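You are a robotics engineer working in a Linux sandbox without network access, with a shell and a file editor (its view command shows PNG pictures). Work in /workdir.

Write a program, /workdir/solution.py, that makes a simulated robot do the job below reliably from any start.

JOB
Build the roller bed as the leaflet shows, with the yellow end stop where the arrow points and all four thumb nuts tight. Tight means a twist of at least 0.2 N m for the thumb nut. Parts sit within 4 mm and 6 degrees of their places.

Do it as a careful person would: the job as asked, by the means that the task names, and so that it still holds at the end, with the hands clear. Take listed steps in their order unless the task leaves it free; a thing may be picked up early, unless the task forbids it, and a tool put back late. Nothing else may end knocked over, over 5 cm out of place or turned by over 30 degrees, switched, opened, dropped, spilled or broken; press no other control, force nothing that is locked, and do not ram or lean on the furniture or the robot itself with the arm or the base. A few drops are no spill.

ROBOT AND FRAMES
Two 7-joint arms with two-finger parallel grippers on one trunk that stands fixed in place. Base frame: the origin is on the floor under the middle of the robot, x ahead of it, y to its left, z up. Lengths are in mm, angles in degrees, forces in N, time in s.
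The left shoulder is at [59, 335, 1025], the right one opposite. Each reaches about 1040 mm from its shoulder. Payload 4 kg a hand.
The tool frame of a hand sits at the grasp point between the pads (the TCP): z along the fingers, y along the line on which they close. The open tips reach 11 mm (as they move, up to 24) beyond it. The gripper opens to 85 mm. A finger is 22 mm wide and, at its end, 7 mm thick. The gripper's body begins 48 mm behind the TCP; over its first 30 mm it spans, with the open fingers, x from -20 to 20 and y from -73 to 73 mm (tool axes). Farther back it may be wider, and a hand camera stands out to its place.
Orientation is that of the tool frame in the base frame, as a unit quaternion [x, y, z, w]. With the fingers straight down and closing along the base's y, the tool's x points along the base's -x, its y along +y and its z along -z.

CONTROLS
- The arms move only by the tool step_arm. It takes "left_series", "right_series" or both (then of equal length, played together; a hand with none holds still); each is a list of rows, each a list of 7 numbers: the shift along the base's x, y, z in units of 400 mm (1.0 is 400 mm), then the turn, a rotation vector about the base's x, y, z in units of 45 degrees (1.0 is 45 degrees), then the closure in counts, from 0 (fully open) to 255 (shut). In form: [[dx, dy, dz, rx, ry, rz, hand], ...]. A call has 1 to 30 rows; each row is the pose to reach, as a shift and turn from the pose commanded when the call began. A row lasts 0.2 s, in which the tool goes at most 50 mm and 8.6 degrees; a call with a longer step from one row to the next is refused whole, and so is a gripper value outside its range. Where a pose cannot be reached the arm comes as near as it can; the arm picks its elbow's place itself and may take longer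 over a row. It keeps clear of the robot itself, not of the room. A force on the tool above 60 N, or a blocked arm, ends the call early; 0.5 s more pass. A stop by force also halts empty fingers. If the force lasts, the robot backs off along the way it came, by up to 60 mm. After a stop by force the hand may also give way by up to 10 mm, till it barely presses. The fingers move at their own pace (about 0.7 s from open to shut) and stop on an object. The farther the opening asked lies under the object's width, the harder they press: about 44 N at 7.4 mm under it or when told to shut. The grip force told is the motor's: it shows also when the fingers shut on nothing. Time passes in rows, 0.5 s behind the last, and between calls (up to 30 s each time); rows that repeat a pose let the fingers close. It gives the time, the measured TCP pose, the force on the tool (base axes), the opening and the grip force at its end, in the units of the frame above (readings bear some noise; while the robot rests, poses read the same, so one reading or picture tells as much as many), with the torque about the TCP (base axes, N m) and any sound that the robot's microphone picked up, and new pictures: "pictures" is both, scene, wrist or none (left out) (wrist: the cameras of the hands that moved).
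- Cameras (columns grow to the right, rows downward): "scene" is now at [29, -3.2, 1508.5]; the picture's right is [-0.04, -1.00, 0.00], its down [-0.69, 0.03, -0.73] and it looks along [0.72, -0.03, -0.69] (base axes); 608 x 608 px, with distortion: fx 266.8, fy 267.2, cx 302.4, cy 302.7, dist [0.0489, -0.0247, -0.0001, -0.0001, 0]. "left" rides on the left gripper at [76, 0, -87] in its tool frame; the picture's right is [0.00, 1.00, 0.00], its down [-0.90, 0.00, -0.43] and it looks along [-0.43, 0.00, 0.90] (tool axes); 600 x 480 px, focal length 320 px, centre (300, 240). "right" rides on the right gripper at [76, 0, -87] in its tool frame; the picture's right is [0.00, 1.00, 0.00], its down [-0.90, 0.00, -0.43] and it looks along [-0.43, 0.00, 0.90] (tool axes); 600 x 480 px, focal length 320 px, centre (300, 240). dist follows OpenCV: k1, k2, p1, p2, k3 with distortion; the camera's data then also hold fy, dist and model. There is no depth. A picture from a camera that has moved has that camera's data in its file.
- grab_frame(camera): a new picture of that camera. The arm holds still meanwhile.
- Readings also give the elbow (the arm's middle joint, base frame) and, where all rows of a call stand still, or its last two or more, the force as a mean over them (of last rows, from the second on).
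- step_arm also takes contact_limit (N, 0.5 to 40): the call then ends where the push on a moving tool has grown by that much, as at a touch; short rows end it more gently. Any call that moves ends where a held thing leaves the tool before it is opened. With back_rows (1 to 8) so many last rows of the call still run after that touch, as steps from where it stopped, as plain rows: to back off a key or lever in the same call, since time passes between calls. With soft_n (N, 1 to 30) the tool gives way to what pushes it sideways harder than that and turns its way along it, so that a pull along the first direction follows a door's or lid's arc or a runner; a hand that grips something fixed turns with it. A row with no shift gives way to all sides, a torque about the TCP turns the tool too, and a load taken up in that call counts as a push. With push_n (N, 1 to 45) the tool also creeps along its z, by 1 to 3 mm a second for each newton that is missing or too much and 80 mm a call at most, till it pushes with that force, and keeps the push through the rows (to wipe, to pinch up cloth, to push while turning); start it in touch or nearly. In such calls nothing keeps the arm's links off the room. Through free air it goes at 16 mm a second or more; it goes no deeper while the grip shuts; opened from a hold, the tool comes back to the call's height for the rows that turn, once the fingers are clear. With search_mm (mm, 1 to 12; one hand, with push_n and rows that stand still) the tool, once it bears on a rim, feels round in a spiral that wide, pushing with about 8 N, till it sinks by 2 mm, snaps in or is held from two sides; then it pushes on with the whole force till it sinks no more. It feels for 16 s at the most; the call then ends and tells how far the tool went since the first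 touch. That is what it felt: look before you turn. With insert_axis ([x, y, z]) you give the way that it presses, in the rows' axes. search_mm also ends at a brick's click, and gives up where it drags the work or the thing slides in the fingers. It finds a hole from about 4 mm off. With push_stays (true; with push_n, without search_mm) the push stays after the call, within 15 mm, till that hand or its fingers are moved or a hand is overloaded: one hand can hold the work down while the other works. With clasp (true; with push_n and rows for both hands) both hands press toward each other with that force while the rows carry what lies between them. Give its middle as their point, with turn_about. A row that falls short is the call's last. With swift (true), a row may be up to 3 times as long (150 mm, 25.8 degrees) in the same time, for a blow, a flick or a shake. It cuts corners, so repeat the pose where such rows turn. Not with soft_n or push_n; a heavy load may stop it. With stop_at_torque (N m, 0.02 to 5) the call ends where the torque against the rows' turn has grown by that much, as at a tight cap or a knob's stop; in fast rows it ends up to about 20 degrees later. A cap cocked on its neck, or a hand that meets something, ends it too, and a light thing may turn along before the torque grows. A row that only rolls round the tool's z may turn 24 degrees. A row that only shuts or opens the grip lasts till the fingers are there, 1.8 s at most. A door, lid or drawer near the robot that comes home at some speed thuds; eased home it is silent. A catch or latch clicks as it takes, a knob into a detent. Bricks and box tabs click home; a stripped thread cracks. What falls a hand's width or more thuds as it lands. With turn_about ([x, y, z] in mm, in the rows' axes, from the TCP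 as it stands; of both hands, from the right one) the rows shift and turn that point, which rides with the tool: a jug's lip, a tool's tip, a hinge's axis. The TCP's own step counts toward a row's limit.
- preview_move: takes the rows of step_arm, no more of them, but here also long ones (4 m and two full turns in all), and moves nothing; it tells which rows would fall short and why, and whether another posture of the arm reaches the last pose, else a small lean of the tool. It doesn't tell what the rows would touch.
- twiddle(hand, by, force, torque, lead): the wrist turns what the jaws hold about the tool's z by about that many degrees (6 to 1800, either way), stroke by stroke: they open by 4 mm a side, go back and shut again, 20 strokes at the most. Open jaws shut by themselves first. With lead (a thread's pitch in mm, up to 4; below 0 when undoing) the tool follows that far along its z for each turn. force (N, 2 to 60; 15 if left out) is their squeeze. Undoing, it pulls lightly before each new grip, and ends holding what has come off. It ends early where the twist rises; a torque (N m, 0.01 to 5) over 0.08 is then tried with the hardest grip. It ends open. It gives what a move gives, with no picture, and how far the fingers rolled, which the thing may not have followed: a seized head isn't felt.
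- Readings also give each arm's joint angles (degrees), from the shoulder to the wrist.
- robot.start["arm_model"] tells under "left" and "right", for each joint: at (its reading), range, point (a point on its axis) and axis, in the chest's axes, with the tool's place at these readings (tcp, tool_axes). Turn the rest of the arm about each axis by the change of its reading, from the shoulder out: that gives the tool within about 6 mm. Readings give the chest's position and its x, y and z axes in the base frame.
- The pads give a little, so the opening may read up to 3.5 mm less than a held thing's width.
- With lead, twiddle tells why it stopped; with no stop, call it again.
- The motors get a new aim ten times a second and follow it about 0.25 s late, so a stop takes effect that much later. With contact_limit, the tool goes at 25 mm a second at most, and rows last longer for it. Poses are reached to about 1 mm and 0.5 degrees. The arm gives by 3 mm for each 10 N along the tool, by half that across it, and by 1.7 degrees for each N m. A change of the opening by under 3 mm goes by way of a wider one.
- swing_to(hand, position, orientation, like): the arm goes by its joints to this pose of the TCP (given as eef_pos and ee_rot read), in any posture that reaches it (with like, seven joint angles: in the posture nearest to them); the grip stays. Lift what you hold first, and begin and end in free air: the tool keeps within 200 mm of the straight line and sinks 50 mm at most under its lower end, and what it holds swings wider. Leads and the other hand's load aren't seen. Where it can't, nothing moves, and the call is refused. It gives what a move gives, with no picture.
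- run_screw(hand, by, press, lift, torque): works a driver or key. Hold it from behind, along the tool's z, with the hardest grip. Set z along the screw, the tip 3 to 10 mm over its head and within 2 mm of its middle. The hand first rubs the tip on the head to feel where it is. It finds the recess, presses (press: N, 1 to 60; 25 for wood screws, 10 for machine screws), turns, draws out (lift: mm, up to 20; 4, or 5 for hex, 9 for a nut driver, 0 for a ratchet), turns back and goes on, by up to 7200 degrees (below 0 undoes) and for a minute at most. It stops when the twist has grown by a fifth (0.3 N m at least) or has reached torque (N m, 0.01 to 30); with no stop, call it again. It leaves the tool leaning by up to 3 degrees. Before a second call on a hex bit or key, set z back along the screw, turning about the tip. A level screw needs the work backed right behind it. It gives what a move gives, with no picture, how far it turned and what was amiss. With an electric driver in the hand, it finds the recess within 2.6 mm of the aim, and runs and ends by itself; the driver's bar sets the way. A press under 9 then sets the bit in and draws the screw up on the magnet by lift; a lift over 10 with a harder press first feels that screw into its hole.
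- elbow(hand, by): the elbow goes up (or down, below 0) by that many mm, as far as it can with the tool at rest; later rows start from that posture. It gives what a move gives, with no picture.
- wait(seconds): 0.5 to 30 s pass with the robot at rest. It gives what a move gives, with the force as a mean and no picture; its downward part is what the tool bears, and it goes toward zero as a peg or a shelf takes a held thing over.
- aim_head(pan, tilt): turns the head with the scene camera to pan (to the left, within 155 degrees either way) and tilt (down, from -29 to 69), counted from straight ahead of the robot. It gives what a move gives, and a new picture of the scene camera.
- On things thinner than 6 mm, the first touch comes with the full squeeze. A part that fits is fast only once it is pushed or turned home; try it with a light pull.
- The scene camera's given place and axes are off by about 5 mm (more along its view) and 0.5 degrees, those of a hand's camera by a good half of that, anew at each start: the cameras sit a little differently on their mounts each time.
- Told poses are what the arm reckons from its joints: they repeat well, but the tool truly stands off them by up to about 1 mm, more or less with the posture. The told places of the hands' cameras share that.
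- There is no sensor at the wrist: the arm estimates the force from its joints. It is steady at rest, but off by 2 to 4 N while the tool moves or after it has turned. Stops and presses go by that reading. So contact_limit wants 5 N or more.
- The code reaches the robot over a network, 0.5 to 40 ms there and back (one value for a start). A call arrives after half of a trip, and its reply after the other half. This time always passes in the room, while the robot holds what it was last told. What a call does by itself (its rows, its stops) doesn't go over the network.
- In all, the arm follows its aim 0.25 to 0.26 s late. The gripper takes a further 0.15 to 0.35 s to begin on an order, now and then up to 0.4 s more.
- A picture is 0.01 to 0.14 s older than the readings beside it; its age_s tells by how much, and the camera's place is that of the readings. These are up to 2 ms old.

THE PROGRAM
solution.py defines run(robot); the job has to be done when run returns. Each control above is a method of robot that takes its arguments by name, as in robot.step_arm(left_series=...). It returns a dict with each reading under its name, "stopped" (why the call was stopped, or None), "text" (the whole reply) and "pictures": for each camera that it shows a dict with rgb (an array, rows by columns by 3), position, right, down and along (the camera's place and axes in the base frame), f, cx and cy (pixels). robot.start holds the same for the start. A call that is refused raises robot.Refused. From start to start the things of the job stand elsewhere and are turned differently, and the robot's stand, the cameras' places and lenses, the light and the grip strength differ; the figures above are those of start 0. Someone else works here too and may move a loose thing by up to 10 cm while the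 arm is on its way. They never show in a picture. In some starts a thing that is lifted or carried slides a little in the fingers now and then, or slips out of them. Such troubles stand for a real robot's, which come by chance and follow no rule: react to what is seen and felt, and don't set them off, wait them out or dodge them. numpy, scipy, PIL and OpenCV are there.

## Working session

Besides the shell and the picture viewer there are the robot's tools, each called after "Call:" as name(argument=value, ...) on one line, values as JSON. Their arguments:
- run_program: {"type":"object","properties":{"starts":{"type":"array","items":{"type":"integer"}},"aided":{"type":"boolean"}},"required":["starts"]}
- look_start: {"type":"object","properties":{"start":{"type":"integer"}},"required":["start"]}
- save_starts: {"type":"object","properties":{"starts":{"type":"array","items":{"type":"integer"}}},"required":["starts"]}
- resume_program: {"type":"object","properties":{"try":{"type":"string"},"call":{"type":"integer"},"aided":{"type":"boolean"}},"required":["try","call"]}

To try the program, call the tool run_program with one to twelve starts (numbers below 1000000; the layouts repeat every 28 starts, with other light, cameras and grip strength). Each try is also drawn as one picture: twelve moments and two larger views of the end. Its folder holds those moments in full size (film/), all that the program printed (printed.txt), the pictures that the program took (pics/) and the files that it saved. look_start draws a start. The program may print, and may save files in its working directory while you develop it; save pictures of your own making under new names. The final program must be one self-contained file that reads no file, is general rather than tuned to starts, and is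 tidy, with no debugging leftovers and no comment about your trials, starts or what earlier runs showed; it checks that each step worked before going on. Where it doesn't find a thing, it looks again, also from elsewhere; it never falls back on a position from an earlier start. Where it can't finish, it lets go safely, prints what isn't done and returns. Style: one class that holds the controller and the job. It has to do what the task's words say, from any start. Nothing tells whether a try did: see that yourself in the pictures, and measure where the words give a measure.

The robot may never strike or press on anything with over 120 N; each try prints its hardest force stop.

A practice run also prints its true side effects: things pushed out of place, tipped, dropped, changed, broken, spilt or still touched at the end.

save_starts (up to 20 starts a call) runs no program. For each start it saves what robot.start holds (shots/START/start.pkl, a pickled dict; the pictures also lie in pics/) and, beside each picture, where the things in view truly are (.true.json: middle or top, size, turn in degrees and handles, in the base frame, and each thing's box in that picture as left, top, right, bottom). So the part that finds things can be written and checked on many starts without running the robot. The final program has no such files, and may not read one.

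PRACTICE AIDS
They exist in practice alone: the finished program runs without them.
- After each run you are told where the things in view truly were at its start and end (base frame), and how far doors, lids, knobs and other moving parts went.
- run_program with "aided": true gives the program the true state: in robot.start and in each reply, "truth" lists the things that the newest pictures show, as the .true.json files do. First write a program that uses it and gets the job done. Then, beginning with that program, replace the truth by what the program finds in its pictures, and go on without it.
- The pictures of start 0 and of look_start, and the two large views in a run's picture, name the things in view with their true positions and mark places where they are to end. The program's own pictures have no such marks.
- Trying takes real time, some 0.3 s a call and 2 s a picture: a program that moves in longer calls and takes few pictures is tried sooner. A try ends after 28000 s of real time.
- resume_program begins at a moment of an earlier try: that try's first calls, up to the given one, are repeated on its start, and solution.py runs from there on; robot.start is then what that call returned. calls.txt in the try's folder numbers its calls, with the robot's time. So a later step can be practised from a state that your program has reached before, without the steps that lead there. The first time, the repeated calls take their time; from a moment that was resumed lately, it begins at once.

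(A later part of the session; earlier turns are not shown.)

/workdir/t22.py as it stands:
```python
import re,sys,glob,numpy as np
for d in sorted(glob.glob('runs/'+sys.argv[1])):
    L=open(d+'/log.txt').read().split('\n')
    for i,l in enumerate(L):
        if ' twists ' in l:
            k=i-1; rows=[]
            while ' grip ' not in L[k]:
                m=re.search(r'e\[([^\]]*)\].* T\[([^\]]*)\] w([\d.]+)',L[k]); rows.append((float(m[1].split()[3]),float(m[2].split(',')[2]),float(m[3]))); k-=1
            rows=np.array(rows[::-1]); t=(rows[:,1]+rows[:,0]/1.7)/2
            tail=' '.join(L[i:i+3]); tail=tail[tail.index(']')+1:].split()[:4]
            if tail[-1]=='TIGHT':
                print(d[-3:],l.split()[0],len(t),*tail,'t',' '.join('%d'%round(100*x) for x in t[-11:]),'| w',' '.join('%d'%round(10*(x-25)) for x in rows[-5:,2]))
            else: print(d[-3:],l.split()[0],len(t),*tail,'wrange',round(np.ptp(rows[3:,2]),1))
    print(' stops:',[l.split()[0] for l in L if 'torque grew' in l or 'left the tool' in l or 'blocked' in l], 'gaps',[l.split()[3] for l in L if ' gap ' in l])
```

```bash
cd /workdir && python3 t22.py '029_*' | grep -v -e 'LOOSE wrange 0.0' | sed 's/gaps.*//' | grep -v 'stops: \[\]'
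```

```text
117 613 10 0.06 0.49 42.3 TIGHT t 7 7 7 14 12 19 24 36 48 62 | w -2 -2 -2 1 1
117 730 6 -0.02 0.58 42.0 TIGHT t 24 29 35 35 48 62 | w -2 -2 1 1 1
117 849 9 0.11 0.54 41.9 TIGHT t 17 21 24 22 34 33 41 64 65 | w 1 1 1 1 1
117 945 45 -0.07 0.07 41.5 LOOSE wrange 0.6
117 1003 45 -0.02 0.2 41.8 LOOSE wrange 0.8
117 1020 4 0.02 0.48 41.7 TIGHT t 43 29 45 54 | w 1 1 1 1
 stops: ['60', '345', '400'] 
 stops: ['267'] 
120 536 8 -0.03 0.52 36.8 TIGHT t 7 15 19 27 40 33 41 56 | w -2 1 1 1 1
120 689 11 0.11 0.47 37.3 TIGHT t 15 15 10 18 15 20 32 44 45 54 61 | w -2 1 1 1 1
120 809 9 0.04 0.49 37.0 TIGHT t 5 23 5 39 25 44 35 48 57 | w 1 1 1 1 1
120 933 14 0.19 0.39 37.2 TIGHT t 21 36 22 29 -6 -3 35 42 48 53 43 | w 1 1 1 7 14
 stops: ['403', '552'] 
121 495 6 -0.08 0.27 19.9 TIGHT t 12 16 16 11 18 22 | w 2 2 2 9 19
121 613 5 -0.05 0.34 19.8 TIGHT t 26 30 17 34 17 | w 2 2 2 7 14
121 733 10 0.1 0.24 19.9 TIGHT t 10 14 13 6 19 19 28 37 25 22 | w 2 2 2 9 19
121 911 10 0.02 0.27 19.7 TIGHT t 3 5 3 8 9 24 21 26 27 15 | w -3 2 2 2 9
122 397 10 0.0 0.46 37.0 TIGHT t -3 9 4 16 10 16 27 44 40 51 | w -3 2 2 2 2
122 520 10 -0.05 0.48 36.7 TIGHT t -4 -2 10 14 9 22 24 26 43 44 | w -3 2 2 2 7
122 618 45 0.03 0.1 36.8 LOOSE wrange 0.5
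122 642 11 0.02 0.48 36.8 TIGHT t 5 8 13 0 24 25 27 33 28 48 51 | w -3 -3 2 2 2
122 763 10 0.03 0.44 36.9 TIGHT t 14 11 11 11 23 22 43 38 42 49 | w 2 2 2 2 9
123 414 8 0.02 0.26 24.6 TIGHT t 2 5 13 19 23 26 28 22 | w -1 2 2 2 11
123 535 10 0.03 0.31 25.1 TIGHT t 5 4 7 -4 11 26 24 33 35 31 | w -1 2 2 5 14
123 653 8 -0.06 0.33 24.2 TIGHT t -6 1 0 14 21 21 33 23 | w -1 2 2 5 14
123 770 6 -0.05 0.38 24.7 TIGHT t 13 18 19 28 35 32 | w 2 2 2 5 14
124 412 9 -0.06 0.35 22.9 TIGHT t 4 -12 23 18 14 26 26 33 28 | w 2 2 2 5 13
124 589 9 -0.1 0.44 22.7 TIGHT t -4 -12 7 6 12 12 46 26 32 | w 2 2 2 5 13
124 706 6 -0.01 0.3 22.5 TIGHT t 14 18 34 23 35 22 | w -1 2 2 5 13
124 828 10 -0.02 0.21 22.8 TIGHT t 10 -3 -3 -9 -1 10 4 8 21 17 | w -1 2 2 2 10
125 438 7 0.04 0.47 39.6 TIGHT t 16 19 19 22 31 50 53 | w 0 0 0 3 3
125 559 10 0.08 0.47 40.2 TIGHT t 1 13 14 20 29 25 38 38 53 56 | w 0 3 3 3 3
125 734 8 0.05 0.47 39.6 TIGHT t 16 15 33 29 42 39 51 53 | w 0 3 3 3 3
125 853 8 -0.05 0.47 39.9 TIGHT t 10 16 6 15 16 27 37 47 | w 0 0 0 3 3
126 439 11 0.12 0.46 41.8 TIGHT t 20 28 32 41 23 13 -2 31 30 51 65 | w 6 -2 2 2 2
126 558 8 -0.04 0.51 41.9 TIGHT t 6 7 15 34 22 36 39 55 | w -2 2 2 2 2
126 731 5 0.05 0.51 41.8 TIGHT t 33 43 37 57 55 | w -2 -2 2 2 2
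126 859 17 0.18 0.35 41.0 TIGHT t 33 26 15 14 -9 -15 32 45 63 32 32 | w 2 2 6 10 18
 stops: ['107', '340'] 
128 466 6 0.02 0.44 26.1 TIGHT t 15 18 29 43 39 51 | w 2 2 2 6 14
128 641 8 0.08 0.37 25.6 TIGHT t 9 16 28 23 25 45 46 41 | w 2 2 2 6 10
128 819 9 -0.05 0.25 25.5 TIGHT t -3 2 0 5 -4 2 9 21 21 | w 2 2 2 2 10
128 938 8 0.04 0.22 25.7 TIGHT t 4 10 4 18 19 19 23 18 | w 2 2 2 2 10
```

```bash
cd /workdir && ls && wc -l src/*.py && cat mk.sh final.py && cat src/script.py
```

```text
dv.py
final.py
lay.py
lg
lib0.py
meas.py
mk.sh
mont.py
pics
runs
shots
show.py
solution.py
src
src_v1
src_v2
src_v3
src_v4
start0
t1.py
t10.py
t11.py
t12.py
t13.py
t14.py
t15.py
t16.py
t17.py
t18.py
t19.py
t2.py
t20.py
t21.py
t22.py
t23.py
t24.py
t3.py
t4.py
t5.py
t6.py
t7.py
t8.py
t9.py
tw.py
vis.py
  337 src/a_models.py
  328 src/b_vision.py
  746 src/c_job.py
   56 src/dev.py
    2 src/script.py
   31 src/script_drop.py
   31 src/script_job.py
    2 src/script_main.py
 1533 total
cd /workdir; cat src/a_models.py src/b_vision.py src/c_job.py src/dev.py src/script.py > solution.py; python3 -c "import ast;ast.parse(open('solution.py').read())"
"""Builds the tidy program from the sources: python3 final.py [out]"""
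import re, sys, ast
s = ''.join(open(f'src/{n}.py').read() for n in ('a_models', 'b_vision', 'c_job'))
s = ''.join(l for l in s.splitlines(True) if not re.match(r'\s*self\.note\(', l))
s = s.rstrip() + '\n\n\ndef run(robot):\n    RollerBedBuilder(robot).build()\n'
ast.parse(s); assert 'note(' not in s
open(sys.argv[1] if len(sys.argv) > 1 else 'solution.py', 'w').write(s)
# unused names
tree = ast.parse(s)
loads = {n.id for n in ast.walk(tree) if isinstance(n, ast.Name) and isinstance(n.ctx, ast.Load)} | {n.attr for n in ast.walk(tree) if isinstance(n, ast.Attribute)}
for f in ast.walk(tree):
    if isinstance(f, ast.FunctionDef):
        if f.name not in loads and f.name not in ('run', '__init__'): print('unused function', f.name)
        used = {n.id for n in ast.walk(f) if isinstance(n, ast.Name) and isinstance(n.ctx, ast.Load)}
        names = {n.id for n in ast.walk(f) if isinstance(n, ast.Name) and isinstance(n.ctx, ast.Store)} | {a.arg for a in f.args.args}
        for n in names - used - {'_', 'self'}:
            if f.name != 'kind': print('unused', f.name, n)
for n in tree.body:
    if isinstance(n, ast.Assign):
        for t in ast.walk(n.targets[0]):
            if isinstance(t, ast.Name) and t.id not in loads: print('unused constant', t.id)
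print(len(s.splitlines()), 'lines; longest', max(map(len, s.splitlines())), '; over 130:', sum(len(l) > 130 for l in s.splitlines()))
RESUME=[]
def script(j): j.build()
```

```bash
cd /workdir && cat src/a_models.py src/b_vision.py
```

```text
"""Builds the roller bed: rails, rollers, keeper strips, end stop and thumb nuts, in the leaflet's order.

Parts are found and measured by fitting their edges to the pictures of the hand cameras.
Poses are 4 x 4 matrices, lengths in mm, angles in degrees. A part's frame lies in the middle
of its underside (a roller's on its axis), with x along its length and z up.
"""
from contextlib import suppress
from itertools import product
from types import SimpleNamespace

import cv2
import numpy as np
from numpy.linalg import inv, norm
from scipy.linalg import block_diag
from scipy.spatial.transform import Rotation

HANDS = {"left": 1, "right": -1}
SIGNS = (1, -1)
TABLE = 740.0                         # height of the work table
PLATE, RAIL, STRIP = 12.0, 28.0, 4.0  # heights of the base plate, a rail, and the strip of a keeper or stop
STUD_X, STUD_Y = 145.0, 75.0
STUDS = np.array([(x, s * STUD_Y, top) for x, top in ((STUD_X, 57), (-STUD_X, 53)) for s in SIGNS])  # their tips
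PITCH = 1.0                           # of the thread, which reaches from a stud's tip down to the rail's top
NUT_RUN = 6.0                         # how far a nut runs down from where it rests on the stud's tip
NOTCHES = (np.arange(6) - 2.5) * 48.0
ROLLER_RADIUS = 14.0
NUT = 26.0                            # across its knob
AXLE_HEIGHT = 34.0                    # of a roller that lies in its notches


# ---------------------------------------------------------------- poses

def pose(x=0.0, y=0.0, z=0.0, yaw=0.0, pitch=0.0, roll=0.0):
    matrix = np.eye(4)
    matrix[:3, :3] = Rotation.from_euler("ZYX", [yaw, pitch, roll], degrees=True).as_matrix()
    matrix[:3, 3] = x, y, z
    return matrix


def tool_pose(x, y, z, yaw=0.0, lean=0.0):
    """Fingers down, the camera on the side that yaw points to, the fingers leaning toward that side."""
    return pose(x, y, z, yaw, -lean, 180)


def figures(tool):
    """The arguments of pose() for a tool that points downward."""
    yaw, pitch, roll = Rotation.from_matrix(tool[:3, :3]).as_euler("ZYX", degrees=True)
    return np.array([*tool[:3, 3], yaw, pitch, roll % 360])


def raised(matrix, height):
    return pose(z=height) @ matrix


def nudge(step):
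    """The pose of a shift and a rotation vector."""
    matrix = pose(*step[:3])
    matrix[:3, :3] = Rotation.from_rotvec(step[3:], degrees=True).as_matrix()
    return matrix


def offset(start, end):
    """Shift and rotation vector from one pose to another, in the axes of the first."""
    change = inv(start) @ end
    return np.r_[change[:3, 3], Rotation.from_matrix(change[:3, :3]).as_rotvec(degrees=True)]


def carry(matrix, points):
    return points @ matrix[:3, :3].T + matrix[:3, 3]


def heading(matrix):
    return np.degrees(np.arctan2(matrix[1, 0], matrix[0, 0]))


def level(matrix):
    """The pose that lies flat on the table under this one."""
    return pose(*matrix[:2, 3], TABLE, heading(matrix))


def cheapest(options, surcharge=lambda option: 0):
    """Of pairs of cost and option, the cheapest once its surcharge is added; the option is None if all are hopeless."""
    best = HOPELESS, None
    for cost, option in sorted(options, key=lambda pair: pair[0]):
        if cost < best[0]:
            best = min(best, (cost + surcharge(option), option), key=lambda pair: pair[0])
    return best


# ---------------------------------------------------------------- shapes
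# An edge sample is a row of point, direction and radius. With a radius it stands for the
# outline of a cylinder round that point. A solid is convex, given as 14 bounding planes.

def line(start, end, count, radius=0.0):
    start, along = np.array(start, float), np.subtract(end, start)
    share = 0.05 + 0.9 * (np.arange(count) + 0.5) / count
    return np.c_[start + share[:, None] * along, np.tile([*along / norm(along), radius], (count, 1))]


def path(corners, z, spacing):
    return np.vstack([line([*a, z], [*b, z], max(2, round(norm(np.subtract(b, a)) / spacing)))
                      for a, b in zip(corners, corners[1:])])


def rectangle(half_x, half_y, z, long_count, short_count, x=0.0):
    return np.vstack([side for s in SIGNS for side in (
        line([x - half_x, s * half_y, z], [x + half_x, s * half_y, z], long_count),
        line([x + s * half_x, -half_y, z], [x + s * half_x, half_y, z], short_count))])


def ring(centre, radius, count, axis=2):
    turn = np.arange(count) * 2 * np.pi / count
    u, v = np.delete(np.eye(3), axis, 0)
    cos, sin = np.cos(turn)[:, None], np.sin(turn)[:, None]
    return np.c_[centre + radius * (cos * u + sin * v), cos * v - sin * u, np.zeros(count)]


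def rod(start, end, radius, count):
    return np.vstack([line(start, end, count, s * radius) for s in SIGNS])


def block(corner, opposite):
    low, high = np.minimum(corner, opposite), np.maximum(corner, opposite)
    return np.resize(np.r_[np.c_[np.eye(3), -high], np.c_[-np.eye(3), low]], (14, 4))


def drum(start, end, radius):
    along = np.subtract(end, start) / norm(np.subtract(end, start))
    sides = ring(np.zeros(3), 1.0, 12, np.argmax(abs(along)))[:, :3]
    return np.r_[np.c_[sides, -sides @ start - 0.96 * radius], [[*along, -along @ end], [*-along, along @ start]]]


def shape(edges, solids, colour=None, paint=()):
    """A part's model; skin is points on its surface, and at the paint points it shows the colour."""
    edges = np.vstack(edges)
    eyes = 1e5 * np.array([[1, 1, 0], [1, -1, 0], [1, 1, 1], [1, 1, -1], [0, 0.01, 1]])
    skin = np.unique(np.vstack([outline(edges, eye) for eye in eyes]).round(1), axis=0)
    return SimpleNamespace(edges=edges, solids=np.array(solids), skin=skin, half_length=edges[:, 0].max(), colour=colour,
                           paint=np.reshape(paint, (-1, 3)).astype(float))


def base_shape():
    arrow = [(-20, -6), (40, -6), (40, -18), (75, 0), (40, 18), (40, 6), (-20, 6), (-20, -6)]
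    print_height = PLATE + 0.65
    edges = [rectangle(164.8, 89.7, PLATE - 0.15, 40, 24), path(arrow, print_height, 5),
             rectangle(10, 30, print_height, 4, 10, x=135)]
    edges += [rod([x, y, PLATE], [x, y, top - 1], 3, 7) for x, y, top in STUDS]
    studs = [drum([x, y, PLATE], [x, y, top - 1], 3) for x, y, top in STUDS]
    return shape(edges, [block([-164.8, -89.7, 0], [164.8, 89.7, PLATE - 0.15])] + studs)


def rail_shape():
    """The notches are open toward +y."""
    edges = [rectangle(157, 10, 0, 24, 4), line([-157, -10, RAIL], [157, -10, RAIL], 36)]
    solids = [block([-157, -10, 0], [157, 10, RAIL - 9]), block([-157, -10, 0], [157, -4, RAIL])]
    for start, end in zip([-164, *NOTCHES], [*NOTCHES, 164]):
        edges += [line([start + 7, 10, RAIL], [end - 7, 10, RAIL], 5)]
        solids += [block([start + 7, -4, 0], [end - 7, 10, RAIL])]
    for s in SIGNS:
        edges += [ring([s * STUD_X, 0, RAIL], 3.5, 10), line([s * 157, -10, RAIL], [s * 157, 10, RAIL], 6)]
        edges += [line([x + s * half, -4, z], [x + s * half, 8, z], 2)
                  for x in NOTCHES for half, z in ((7, RAIL), (4.5, RAIL - 2.5))]
        edges += [line([x + s * 4.5, 10, RAIL - 9], [x + s * 4.5, 10, RAIL - 2.5], 2) for x in NOTCHES]
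        edges += [ring([s * STUD_X, 0, 0], 3.5, 10)] + [line([s * 157, y, 0], [s * 157, y, RAIL], 4) for y in (-10, 10)]
    edges += [line([x - 4.5, y, z], [x + 4.5, y, z], count) for x in NOTCHES for y, z, count in ((-4, RAIL, 5), (10, RAIL - 9, 2))]
    return shape(edges, solids)


def strip_shape(length, width, hole, fin, height, colour=None):
    """A flat strip with a hole at each end and a fin along its middle; sizes are from the middle."""
    edges = [rectangle(length, width, STRIP, round(length / 4), 6), rectangle(length, width, 0, round(length / 8), 3),
             rectangle(fin, 2, height, round(fin / 5), 2)]
    edges += [ring([s * hole, 0, z], 3.5, 12) for s in SIGNS for z in (0, STRIP)]
    edges += [line([s * fin, y, STRIP], [s * fin, y, height], 4) for s in SIGNS for y in (-2, 2)]
    solids = [block([-length, -width, 0], [length, width, STRIP]), block([-fin, -2, STRIP], [fin, 2, height])]
    return shape(edges, solids, colour, [(x, s * 6, STRIP) for x in np.linspace(-hole, hole, 7) for s in SIGNS])


def roller_shape():
    edges = [rod([-58, 0, 0], [58, 0, 0], ROLLER_RADIUS, 14)]
    for s in SIGNS:
        edges += [ring([s * 59.9, 0, 0], 12.85, 20, 0), ring([s * 63.8, 0, 0], 12.4, 20, 0),
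                  ring([s * 77, 0, 0], 2.85, 6, 0), rod([s * 66, 0, 0], [s * 77, 0, 0], 2.85, 4)]
    solids = [drum([-x, 0, 0], [x, 0, 0], radius) for x, radius in ((59, ROLLER_RADIUS), (63.8, 12.4), (77, 2.85))]
    return shape(edges, solids, "blue", [(s * 62, y, np.sqrt(156 - y * y)) for s in SIGNS for y in (-8, 0, 8)])


def nut_shape():
    edges = [ring([0, 0, 18], 13.2, 24), ring([0, 0, 7], 13.2, 24), ring([0, 0, 18], 3.1, 10),
             rod([0, 0, 8], [0, 0, 17], 13.2, 3), ring([0, 0, 0], 7, 16), ring([0, 0, 0], 3.1, 10),
             rod([0, 0, 0], [0, 0, 6], 7, 2)]
    solids = [drum([0, 0, 7], [0, 0, 18], 13.2), drum([0, 0, 0], [0, 0, 7], 7)]
    return shape(edges, solids, "red", ring([0, 0, 18], 9, 8)[:, :3])


def fingertip(opening):
    """How far the fingers reach beyond the TCP."""
    return 24.2 - 13.0 * ((opening - 8.0) / 77.0) ** 2


def gripper_solids(opening):
    gap, tip = opening / 2, fingertip(opening)
    solids = [block([-13, -45, -80], [13, 45, -48]), block([-38, -45, -160], [38, 45, -72])]
    for s in SIGNS:
        solids += [block([-11, s * gap, tip - 20], [11, s * (gap + 7.5), tip]),
                   block([-11, s * gap, tip - 40], [11, s * (gap + 14), tip - 18]),
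                   block([-20, s * min(gap, 22), -60], [20, s * (gap + 30), tip - 38]),
                   block([-20, s * 20, -110], [20, s * (55 + gap / 2.3), -40])]
    return np.array(solids)


def outline(edges, eye):
    """The points of edge samples, those of cylinders as the eye sees them."""
    points, along, radius = edges[:, :3], edges[:, 3:6], edges[:, 6:]
    toward = np.cross(along, np.cross(eye - points, along))
    distance = norm(toward, axis=1, keepdims=True) + 1e-6
    sine = np.minimum(abs(radius) / distance, 1)
    return points + (abs(radius) * sine * toward + radius * np.sqrt(1 - sine ** 2) * np.cross(along, toward)) / distance


def hidden(points, eye, solids):
    """Which points a solid hides from the eye."""
    depth = solids[..., :3] @ points.T + solids[..., 3:] + 0.2
    change = solids[..., :3] @ (eye - points).T + 1e-9
    crossing = -depth / change
    enter = np.where(change < 0, crossing, 0).max(1)
    leave = np.where(change > 0, crossing, 1).min(1)
    return (np.maximum(enter, 0) < np.minimum(leave, 1)).any(0)


def distances(points, solids):
    """About how far each point lies outside the nearest solid."""
    return (solids[..., :3] @ points.T + solids[..., 3:]).max(1).min(0)


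# ---------------------------------------------------------------- the kit

def grasps_on(width, floors, shifts=(0,), leans=(0, 10, 20, 30), sways=(0, 3, -3, 6, -6), frame=pose()):
    """Grasps from above on a part that lies with the z of this frame upward, the best first.

    floors: how low the fingertips go; shifts: where along the part; leans: of the fingers;
    sways: how far off centre they may come down in a tight spot."""
    bite, grasps = 8.0, []
    for yaw, (i, shift), (j, lean), (k, floor) in product((0, 180), *map(enumerate, (shifts, leans, floors))):
        height = floor + bite * np.cos(np.radians(lean)) + 11 * abs(np.sin(np.radians(lean)))
        tool = frame @ pose(yaw=yaw) @ tool_pose(shift, 0, height, lean=lean) @ pose(z=bite - fingertip(width))
        grasps.append(SimpleNamespace(pose=tool, width=width, sways=sways, dislike=8 * i + 3 * j + 8 * k))
    return grasps


def posture(grasps, turns=(0,), ground=pose(), frame=None):
    """A way for a part to lie. ground: the table's frame in the part's; turns: yaws that leave it lying
    the same; frame: the one whose z points to the hand that grasps it."""
    return SimpleNamespace(grasps=grasps, turns=[pose(yaw=yaw) for yaw in turns], resting=inv(ground),
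                           frame=ground if frame is None else frame)


def rail_postures():
    sides = [(RAIL, pose(0, -s * 10, RAIL / 2, roll=-s * 90)) for s in SIGNS] + [(20, pose(z=RAIL, roll=180))]
    return [posture(grasps_on(20, (7, 15), (0, -48, 48), (15, 20, 25, 10, 5, 0, 30)))] + [
        posture(grasps_on(width, (4, 10), (-48, 0, 48), (10, 0, 20, 30, 40), frame=side), ground=side) for width, side in sides]


def strip_postures(grasps, width, height, shift):
    """A keeper or stop stands on its strip, or has fallen on its side and is pinched by the strip's upper edge."""
    roll, edge = -90 - np.degrees(np.arctan2(width - 2, height - STRIP)), pose(z=STRIP / 2, roll=-90)
    return [posture(grasps, (0, 180)), posture(grasps_on(STRIP, (3,), (-shift, shift), frame=edge),
                                               ground=pose(0, -width, STRIP, roll=roll), frame=edge)]


def nut_postures():
    """A nut stands on its collar, leans, lies on its rim or is upside down; a fallen one is pinched from any side."""
    pinches = [SimpleNamespace(pose=pose(z=11, pitch=pitch) @ tool_pose(0, 0, fingertip(NUT) - 4.5, yaw), width=NUT,
                               sways=(0, 3, -3), dislike=0) for pitch in range(5, 360, 10) for yaw in (0, 180)]
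    round_turns = range(0, 360, 30)
    return [posture(grasps_on(NUT, (8,), leans=(0, 10, 20, 25, 30, 35)), round_turns),
            posture(pinches, ground=pose(10, 0, 3.4, pitch=-48)), posture(pinches, ground=pose(13, 0, 12.5, pitch=-90)),
            posture(pinches, round_turns, pose(z=18, pitch=180))]


def slopes(half_length):
    """What a fallen bar may lie on: one end on the table or the base plate, the other on something higher."""
    return [pose(z=low + rise, pitch=s * np.degrees(np.arcsin(rise / half_length)))
            for low, rise, s in product((0, PLATE), (12, 24, 36), SIGNS) if rise < half_length / 2]


def kind(model, slots, postures, rest=0.0, hover=0.0, proof=0.5):
    """slots: where such parts belong on the base; postures: upright first; rest: the height at which one is laid out;
    hover: how far over its slot it is lined up; proof: how well a picture must agree with its pose."""
    return SimpleNamespace(**locals())


KINDS = {  # in the leaflet's order
    "base": kind(base_shape(), [pose()], [posture([])]),
    "rail": kind(rail_shape(), [pose(0, -STUD_Y, PLATE), pose(0, STUD_Y, PLATE, 180)], rail_postures(), hover=50),
    "roller": kind(roller_shape(), [pose(x, 0, AXLE_HEIGHT, 90) for x in NOTCHES],
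                   [posture(grasps_on(28, (-7, -4, -1.5), (0, 15, -15), sways=(0, 4, -4, 8, -8, 12, -12)), (0, 180),
                            pose(z=-ROLLER_RADIUS))], rest=4.8, hover=22, proof=0.35),
    "keeper": kind(strip_shape(157, 10, STUD_X, 118, 22), [pose(0, s * STUD_Y, PLATE + RAIL) for s in SIGNS],
                   strip_postures(grasps_on(4, (6,), (25, 40, 10, -20), (20, 25, 15, 30, 10, 0)), 10, 22, 35), hover=22),
< truncated lines 301-420 >
... = np.minimum(before[best] - 2 * middle[best] + after[best], -1e-6)
        miss = steps[best[1]] + np.clip(0.25 * (before[best] - after[best]) / bend, -0.5, 0.5)
        pull = plane * view.focal / seen[:, 2:]
        part_pull = pull @ placed[:3, :3]
        return SimpleNamespace(miss=miss, clear=np.clip((peaks[best] - 0.003 - view.grain) / 0.025, 0, 1),
                               by_part=np.c_[part_pull, np.radians(np.cross(points, part_pull))],
                               by_camera=-np.c_[pull, np.radians(np.cross(seen, pull))])

    def fit(self, views, loose, reaches=(6, 4, 3, 2, 2)):
        """Adjusts the poses of parts, camera mounts or views till the parts' edges meet those in the pictures.

        loose pairs each of these things with how far its pose may be off."""
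        column = {id(thing): slice(6 * i, 6 * i + 6) for i, (thing, _) in enumerate(loose)}
        first = [thing.pose for thing, _ in loose]
        axes = block_diag(*[thing.posture.frame[:3, :3] if hasattr(thing, "model") else np.eye(3)
                            for thing, _ in loose for _ in ("shift", "turn")])
        stiffness = axes * np.concatenate([slack for _, slack in loose]) ** -2.0 @ axes.T
        sightings = [(view, part, self.visible_edges(view, part))
                     for view in views for part, _ in loose if hasattr(part, "model")]
        for reach in reaches:
            normal = stiffness.copy()
            drive = stiffness @ np.concatenate([offset(thing.pose, was) for (thing, _), was in zip(loose, first)])
            for view, part, edges in sightings:
                if len(edges) < 5:
                    continue
                found = self.match(view, part, edges, reach)
                weight = found.clear / (1 + (found.miss / (0.25 * reach)) ** 2) * 5 / reach ** 2
                effect = np.zeros((len(edges), len(drive)))
                effect[:, column[id(part)]] = found.by_part
                for thing in (view, view.mount):
                    if id(thing) in column:
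                        effect[:, column[id(thing)]] = found.by_camera
                normal += effect.T @ (effect * weight[:, None])
                drive += effect.T @ (weight * found.miss)
            step = np.linalg.solve(normal, drive)
            for thing, _ in loose:
                thing.pose = thing.pose @ nudge(step[column[id(thing)]])

    def edges_met(self, view, part):
        """A part's visible edge samples, and how surely the picture has an edge at each."""
        edges = self.visible_edges(view, part)
        if len(edges) < 10:
            return edges, np.zeros(len(edges))
        found = self.match(view, part, edges, 2)
        return edges, (abs(found.miss) < 1.2) * np.minimum(2 * found.clear, 1)

    def agreement(self, views, part):
        """How well the pictures bear out a part's pose, 0 to 1: by its lengthwise edges, its other edges and its colour."""
        edges, met = map(np.concatenate, zip(*[self.edges_met(view, part) for view in views]))
        if len(edges) < 10:
            return 0.0
        lengthwise = abs(edges[:, 3]) > 0.8
        score = np.sqrt(np.prod([(met[group].sum() + 1) / (group.sum() + 2.5) for group in (lengthwise, ~lengthwise)]))
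        if part.model.colour:
            spots = carry(part.pose, part.model.paint)[None]
            tint = [cv2.remap(view.tints[part.model.colour], self.pixels(view, spots), None, cv2.INTER_LINEAR) for view in views]
            score *= min(1.0, 0.4 + 2 * np.mean(tint))
        return score

    # ------------------------------------------------------------ finding parts

    def unexplained(self, view):
        """A mask that hides the edges of the known parts in a picture."""
        mask = np.ones(view.image.shape[:2], np.uint8)
        for part in self.parts:
            edges = self.visible_edges(view, part)
            points = outline(edges, (inv(part.pose) @ view.pose @ view.mount.pose)[:3, 3])
            strokes = np.stack([points + s * 5 * edges[:, 3:6] for s in SIGNS], 1)
            cv2.polylines(mask, list(self.pixels(view, carry(part.pose, strokes)).round().astype(np.int32)), False, 0, 3)
        return mask.astype(np.float32)

    def likely_poses(self, view, model, resting, mask, middle, span, count):
        """Where, within span of a middle, the outline of a part that rests so best matches the picture."""
        cell, bins = 2.0, 12
        above = carry(inv(resting), np.array([0, 0, 1e5]))
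        points, along = outline(model.edges, above), model.edges[:, 3:6] @ resting[:3, :3].T
        keep = ~hidden(points, above, model.solids) & (abs(along[:, 2]) < 0.5)
        lengthwise = abs(model.edges[keep, 3]) > 0.8
        weights = 1 / np.where(lengthwise, lengthwise.sum(), (~lengthwise).sum())
        weights /= weights.sum()
        bearings = np.degrees(np.arctan2(along[keep, 1], along[keep, 0]))
        points = carry(resting, points[keep])
        size = norm(points[:, :2], axis=1).max()
        rim, inner = int(size / cell) + 2, int(span / cell)
        axis = np.arange(-inner - rim, inner + rim + 1) * cell

        def from_above(image, height):
            grid = np.stack(np.broadcast_arrays(middle[0] + axis[:, None], middle[1] + axis, height), -1)
            return cv2.remap(image, self.pixels(view, grid), None, cv2.INTER_LINEAR, borderMode=cv2.BORDER_REPLICATE)

        def edge_maps(height):
            flat = from_above(view.image, height)
            by_x, by_y = cv2.Sobel(flat, -1, 0, 1, scale=0.125), cv2.Sobel(flat, -1, 1, 0, scale=0.125)
            slopes = [norm(by_y * np.cos(a) - by_x * np.sin(a), axis=2)
                      for a in np.linspace(0, np.pi, bins, endpoint=False, dtype=np.float32)]
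            fresh = from_above(mask, height)
            return [cv2.dilate(np.clip((slopes[i] - 2 * slopes[i - bins // 2] - 0.004) / 0.03, 0, 1) * fresh, None)
                    for i in range(bins)]

        def gather(maps, places, yaw, shares):
            total = np.zeros((2 * inner + 1,) * 2, np.float32)
            cells = np.rint(carry(pose(yaw=yaw), places)[:, :2] / cell).astype(int) + rim
            for image, (i, j), share in zip(maps, cells, shares):
                total += float(share) * image[i:i + len(total), j:j + len(total)]
            return total

        levels = np.round(points[:, 2] / 4)
        answers = {level: edge_maps(points[levels == level, 2].mean()) for level in set(levels)}
        paint = carry(resting, model.paint)
        tint = cv2.dilate(from_above(view.tints[model.colour], paint[:, 2].mean()), None) if model.colour else None
        best, best_yaw = np.zeros((2, 2 * inner + 1, 2 * inner + 1), np.float32)
        for yaw in np.arange(0, 360, np.degrees(2.5 * cell / size)):
            ways = np.rint((bearings + yaw) / 180 * bins).astype(int) % bins
            score = gather([answers[level][way] for level, way in zip(levels, ways)], points, yaw, weights)
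            if model.colour:
                score *= 0.5 + gather([tint] * len(paint), paint, yaw, [0.5 / len(paint)] * len(paint))
            best_yaw[score > best] = yaw
            np.maximum(best, score, out=best)
        best = cv2.GaussianBlur(best, (0, 0), 0.6)
        for _ in range(count):
            i, j = np.unravel_index(best.argmax(), best.shape)
            yield pose(middle[0] + axis[rim + i], middle[1] + axis[rim + j], 0, best_yaw[i, j]) @ resting
            best[max(i - 4, 0):i + 5, max(j - 4, 0):j + 5] = 0

    def mind_notches(self, view, part):
        """Turns the pose of a rail round if the picture shows the notches on its other side, and mends a miscount of them."""
        if part.posture is not KINDS["rail"].postures[0]:
            return
        spots = np.array([[x + dx, s * 7.0, RAIL] for s in SIGNS for x in NOTCHES for dx in (-13, 0, 13)])
        colours = cv2.remap(view.image, self.pixels(view, carry(part.pose, spots))[None], None, cv2.INTER_LINEAR)
        before, notch, after = colours.reshape(2, 6, 3, 3).transpose(2, 0, 1, 3)
        shown = self.in_sight(view, part, spots).reshape(2, 6, 3).all((0, 2))
        open_side, closed_side = norm(before + after - 2 * notch, axis=2) @ shown
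        self.note("notches", round(open_side, 2), round(closed_side, 2), shown.sum())
        if closed_side > open_side:
            part.pose = part.pose @ pose(yaw=180)
        found, scores = part.pose, {}
        for shift in NOTCHES[:5] - NOTCHES[2]:
            part.pose = found @ pose(shift)
            scores[shift] = self.agreement([view], part) - 0.04 * (shift != 0)
        part.pose = found @ pose(max(scores, key=scores.get))

    def overlaps(self, part):
        """Whether a part would take up room that a known one has."""
        points = carry(part.pose, part.model.edges[:, :3])
        solids = np.vstack([other.model.solids @ inv(other.pose) for other in self.others(part)] + [NOWHERE])
        return np.mean(distances(points, solids) < 4) > 0.3

    def guesses(self, view, name, postures, supports, *where):
        """Postures and poses in which the picture may show a part of a kind that lies on one of these supports."""
        mask = self.unexplained(view)
        for lie, support in product(postures, supports):
            for guess in self.likely_poses(view, KINDS[name].model, raised(support @ lie.resting, TABLE), mask, *where):
                for yaw in (0, 180) if name in ("base", "rail") else (0,):
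                    yield lie, guess @ lie.frame @ pose(yaw=yaw) @ inv(lie.frame)

    def spot(self, views, name, lie, guess, slack):
        """The part that comes of fitting a guess to the pictures."""
        part = SimpleNamespace(name=name, model=KINDS[name].model, posture=lie, pose=guess, stray=False)
        self.fit(views, [(part, slack)], (4, 3, 3, 2, 2) if len(views) == 1 else (12, 8, 6, 4, 3, 2, 2))
        self.mind_notches(views[0], part)
        return part

    def survey(self, views):
        """Adds the parts that the pictures show as they are laid out."""
        for name in ("base", "nut", "stop", "keeper", "rail", "roller"):
            upright, rest, found = KINDS[name].postures[0], KINDS[name].rest, []
            for view in views if self.missing(name) else []:
                for guess in self.guesses(view, name, [upright], [pose(z=rest)], view.pose[:2, 3] + [170, 0], 270, 6):
                    part = self.spot([view], name, *guess, LYING * [1, 1, 8, 1, 1, 1])
                    found.append((self.agreement([view], part), part))
            for score, part in sorted(found, key=lambda entry: -entry[0]):
                part.pose = raised(level(part.pose) @ upright.resting, rest)
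                if score > 0.55 and self.missing(name) and not self.overlaps(part):
                    self.note("search", name, round(score, 2), part.pose[:3, 3].round(1), round(heading(part.pose), 1), self.missing(name))
                    self.parts.append(part)

    def suspects(self, views, name, supports, middle, span):
        """Fallen or moved parts that the pictures may show, each with the weight of the unexplained edges that speak for it."""
        masks, postures = [self.unexplained(view) for view in views], KINDS[name].postures
        guesses = list(self.guesses(views[0], name, postures, supports, middle, span, 2))
        guesses += [(postures[0], raised(self.base.pose @ slot, height)) for slot in self.open_slots[name] for height in (0, 12)
                    if norm((self.base.pose @ slot)[:2, 3] - middle) < span]
        for guess in guesses:
            part, weight = self.spot(views, name, *guess, FALLEN if len(views) > 1 else FALLEN / 4), 0.0
            for view, mask in zip(views, masks):
                edges, met = self.edges_met(view, part)
                points = outline(edges, (inv(part.pose) @ view.pose @ view.mount.pose)[:3, 3])
                columns, rows = self.pixels(view, carry(part.pose, points)).round().astype(int).T
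                weight += (met - 0.4) @ (mask[rows, columns] * np.where(abs(edges[:, 3]) > 0.8, 0.3, 1))
            proof, (x, y) = self.agreement(views, part), part.pose[:2, 3]
            lowest = carry(part.pose, part.model.skin)[:, 2].min()
            if weight > 0 and TABLE - 6 < lowest < TABLE + 80 and WORKSPACE[0] < x < WORKSPACE[1] and abs(y) < WORKSPACE[2]:
                yield weight * proof, proof, part

    def loose(self, name):
        return [part for part in self.parts if part.name == name]

    def missing(self, name):
        return (1 if name == "base" else len(self.open_slots[name])) - len(self.loose(name))

    def calibrate(self, views):
        """Finds how the cameras sit on the hands, from the parts seen from above and from two sides."""
        parts = [(part, LYING * [1, 1, 0.2, 0.2, 0.2, 1]) for part in self.parts]
        mounts = [(mount, MOUNT) for mount in self.mounts.values()]
        self.fit(views, parts + mounts, (6, 6, 4, 3, 2))
        for yaw in (-70, 70):
            views += self.side_views(yaw)
            self.fit(views, parts + mounts + [(view, TOLD) for view in views], (8, 6, 4, 3, 2, 2))
            self.note("mounts", *[offset(np.eye(4), m.pose).round(2) for m in self.mounts.values()])

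    def side_views(self, yaw):
        self.move({hand: tool_pose(650, self.base.pose[1, 3] + side * 155, TABLE + 150, yaw)
                   for hand, side in HANDS.items()})
        return [self.look(hand) for hand in HANDS]

    def measure(self, views, part, slack, reaches=(5, 4, 3, 2, 2), guesses=()):
        """Fits one part to pictures; if they don't bear it out, the part keeps its pose."""
        was = best = part.pose
        top = KINDS[part.name].proof
        for count, guess in enumerate([was, *guesses]):
            part.pose = guess
            self.fit(views, [(part, slack)], reaches)
            score = self.agreement(views, part) - (count > 0) * (0.04 + 0.008 * norm(offset(was, guess)))
            if score > top:
                top, best = score, part.pose
            if top > 0.75:
                break
        part.pose = best
        self.note("measure", part.name, round(top, 2), count, offset(was, part.pose).round(2))
        return best is not was

    def track_base(self, view):
        """Corrects the base's pose by a close picture, which may show little of it."""
        was = level(self.base.pose)
        fits = []
        for slack, reaches in ((STEADY, (4, 3, 2, 2)), (LYING, (12, 8, 6, 4, 3, 2))):
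            self.base.pose = was
            self.fit([view], [(self.base, slack)], reaches)
            _, met = self.edges_met(view, self.base)
            fits.append(((met.sum() + 5) / (len(met) + 5) - 0.1 * len(fits), self.base.pose))
        share, self.base.pose = max(fits, key=lambda entry: entry[0])
        self.note("base", len(met), np.round([f[0] for f in fits], 2), offset(was, self.base.pose).round(2))
        if share < 0.4:
            self.base.pose = was
            raise RuntimeError("the base isn't where it was")
```

```bash
cd /workdir && sed -n 298,337p src/a_models.py; echo -------; sed -n 1,85p src/b_vision.py
```

```text
                            pose(z=-ROLLER_RADIUS))], rest=4.8, hover=22, proof=0.35),
    "keeper": kind(strip_shape(157, 10, STUD_X, 118, 22), [pose(0, s * STUD_Y, PLATE + RAIL) for s in SIGNS],
                   strip_postures(grasps_on(4, (6,), (25, 40, 10, -20), (20, 25, 15, 30, 10, 0)), 10, 22, 35), hover=22),
    "stop": kind(strip_shape(85, 9, STUD_Y, 45, 32, "yellow"), [pose(STUD_X, 0, PLATE + RAIL + STRIP, 90)],
                 strip_postures(grasps_on(4, (12,), (0, 20, -20)), 9, 32, 45), hover=18),
    "nut": kind(nut_shape(), [pose(x, y, top - 3) for x, y, top in STUDS], nut_postures(), hover=9, proof=0.55),
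}
LEVELS = [pose(z=height) for height in (0, 14, 30, 48)]         # on which a fallen part may lie flat
ROLLER_REST = np.array([block([-35, -35, -20], [35, 35, -5])])  # the piece of its rest under a roller that is laid out
TABLE_EDGES = np.array([block([0, -999, 0], [490, 999, 999])] + [block([0, s * 585, 0], [999, s * 999, 999]) for s in SIGNS])
NOWHERE = np.array([block([0, 0, 0], [1, 1, 1])])
CAMERA_BODY = np.array([block([30, -25, -130], [100, 25, -70])])  # in the tool's frame
SHOULDER = np.array([60.0, 330.0, 1025.0])       # the left one
UPPER_ARM, FOREARM, WRIST = 420.8, 314.4, 309.5  # lengths; the last is from the wrist to the TCP
EASY_REACH, FULL_REACH = 695.0, 728.0            # from the shoulder to the wrist

LOOK = 130.0                                     # a part is looked at from so far over its grasp
LANE = 650.0                                     # parts are carried at least so far ahead, clear of the table's edge
MEETING = (680.0, 0.0, TABLE + 170)              # where one hand passes a bar to the other
LOOKOUTS = ((530, 270, 370), (680, 150, 290), (600, 420, 290))  # ahead, aside and over the table
WORKSPACE = (480, 960, 580)                      # lost parts are looked for from, up to so far ahead, and so far aside
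HOPELESS = 1000.0                                # the cost of what is out of the question
PATIENCE = 6                                     # setbacks in a row before the job is given up
STROKE = 270                                     # the turn that a nut gets with one grip, from between the fins
STROKE_RUN = STROKE / 360 * PITCH                # how far it runs down by that
TIGHT, FIRM = 0.2, 0.45                          # N m: the least twist of a nut, and the one aimed at
GIVE = 1.7                                       # degrees by which an arm yields to one N m

# How far each figure of a pose (shift, turn) may be off when it is fitted to a picture.
LYING = np.array([30, 30, 0.4, 0.05, 0.05, 15])
STEADY = np.array([1, 1, 0.4, 0.05, 0.05, 0.2])
FALLEN = np.array([30, 30, 20, 15, 15, 15])
SEATED = np.array([3, 3, 3, 0.3, 2, 1])
HELD = np.array([8, 1.5, 3, 0.3, 4, 1])
MOUNT = np.array([2.5, 2.5, 4, 0.4, 0.4, 0.4])
TOLD = np.array([0.4, 0.4, 0.4, 0.06, 0.06, 0.06])

# How a part may have slid between the pads (along them, toward the tips, and tilted), the least first.
SLIDES = [pose(x, 0, z + 14, pitch=tilt) @ pose(z=-14) for x, z, tilt in sorted(
    product((0, 6, -6, 14, -14), (0, 5, -4), (0, 3, -3, 8, -8, 15, -15)), key=norm)]
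-------


class RollerBedBuilder:
    def __init__(self, robot):
        self.robot = robot
        self.reading = robot.start
        self.aim = {hand: self.measured(hand) for hand in HANDS}
        self.opening = dict.fromkeys(HANDS, 85.0)
        self.held = dict.fromkeys(HANDS)
        self.mounts = {hand: SimpleNamespace(pose=np.eye(4)) for hand in HANDS}
        self.parts = []      # the base, with all that is built onto it, and the loose parts
        self.base = None
        self.seated = []     # names and slots of what is built onto the base
        self.laid_out = []   # names and poses of the parts as they were first found
        self.slides = 0      # of the base
        self.setbacks = 0    # since a part was last built in
        self.open_slots = {name: list(KINDS[name].slots) for name in KINDS if name != "base"}

    # ------------------------------------------------------------ measuring in pictures

    def view_of(self, hand, picture):
        camera = pose(*picture["position"])
        camera[:3, :3] = Rotation.from_matrix(np.c_[picture["right"], picture["down"], picture["along"]]).as_matrix()
        image = cv2.GaussianBlur((np.asarray(picture["rgb"], np.float32) / 255) ** 0.7, (0, 0), 0.7)
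        red, green, blue = np.log(image + 0.02).transpose(2, 0, 1)
        tints = {"red": np.minimum(red + blue - 2 * green - 0.15, red - blue) / 0.2,
                 "yellow": (2 * green - red - blue - 0.05) / 0.15, "blue": (blue - red - 0.25) / 0.15}
        return SimpleNamespace(
            pose=camera, mount=self.mounts[hand], tool=self.measured(hand),
            opening=self.reading[hand + "_width"], held=self.held[hand],
            image=image, tints={name: cv2.dilate(np.clip(tint, 0, 1), None) for name, tint in tints.items()},
            grain=np.median(norm(np.diff(image, axis=1), axis=2)), focal=picture["f"],
            centre=np.array([picture["cx"], picture["cy"]]) - 0.5)

    def look(self, hand):
        view = self.view_of(hand, self.robot.grab_frame(camera=hand)["pictures"][hand])
        if self.held[hand]:
            self.held[hand].pose = view.tool @ self.held[hand].grip
        return view

    @staticmethod
    def pixels(view, points):
        seen = carry(inv(view.pose @ view.mount.pose), points)
        return (seen[..., :2] / np.maximum(seen[..., 2:], 1) * view.focal + view.centre).astype(np.float32)

    def others(self, part):
        return [other for other in self.parts if other is not part]

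    def in_sight(self, view, part, points):
        """Which of these points of a part are in the picture, with nothing in front of them."""
        points = carry(part.pose, points)
        inside = (abs(self.pixels(view, points) - view.centre) < view.centre - 5).all(1)
        margin = np.array([0, 0, 0, 1.5])
        solids = [part.model.solids @ inv(part.pose), (gripper_solids(view.opening) - margin) @ inv(view.tool)]
        solids += [(other.model.solids - margin * (other is view.held)) @ inv(other.pose) for other in self.others(part)]
        inside[inside] = ~hidden(points[inside], (view.pose @ view.mount.pose)[:3, 3], np.vstack(solids))
        return inside

    def visible_edges(self, view, part):
        eye = (inv(part.pose) @ view.pose @ view.mount.pose)[:3, 3]
        return part.model.edges[self.in_sight(view, part, outline(part.model.edges, eye))]

    def match(self, view, part, edges, reach):
        """Looks across each edge sample for the edge in the picture, within reach pixels.

        Gives how far off it lies, how clear it is (0 to 1), and how a step of the part and a step
        of the camera would move the sample."""
        placed = inv(view.pose @ view.mount.pose) @ part.pose
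        points = outline(edges, inv(placed)[:3, 3])
        seen = carry(placed, points)
        plane = np.cross(seen, edges[:, 3:6] @ placed[:3, :3].T)
        plane /= norm(plane[:, :2], axis=1, keepdims=True) + 1e-9
        across = plane[:, None, None, :2]
        steps = np.arange(-reach - 1, reach + 1.01, 0.5)
        grid = (self.pixels(view, carry(part.pose, points))[:, None, None] + steps[:, None, None] * across
                + np.array([[-1], [0], [1]]) * across[..., ::-1] * [1, -1])
        profile = cv2.remap(view.image, grid.reshape(len(edges), -1, 2).astype(np.float32), None, cv2.INTER_LINEAR,
                            borderMode=cv2.BORDER_REPLICATE).reshape(len(edges), -1, 3, 3).mean(2)
        slope = norm(profile[:, 2:] - profile[:, :-2], axis=2)
        before, middle, after, steps = slope[:, :-2], slope[:, 1:-1], slope[:, 2:], steps[2:-2]
        peaks = middle * (middle >= before) * (middle > after)
        best = np.arange(len(edges)), (np.sqrt(peaks) * np.exp(-(steps / reach) ** 2)).argmax(1)
        bend = np.minimum(before[best] - 2 * middle[best] + after[best], -1e-6)
        miss = steps[best[1]] + np.clip(0.25 * (before[best] - after[best]) / bend, -0.5, 0.5)
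        pull = plane * view.focal / seen[:, 2:]
```

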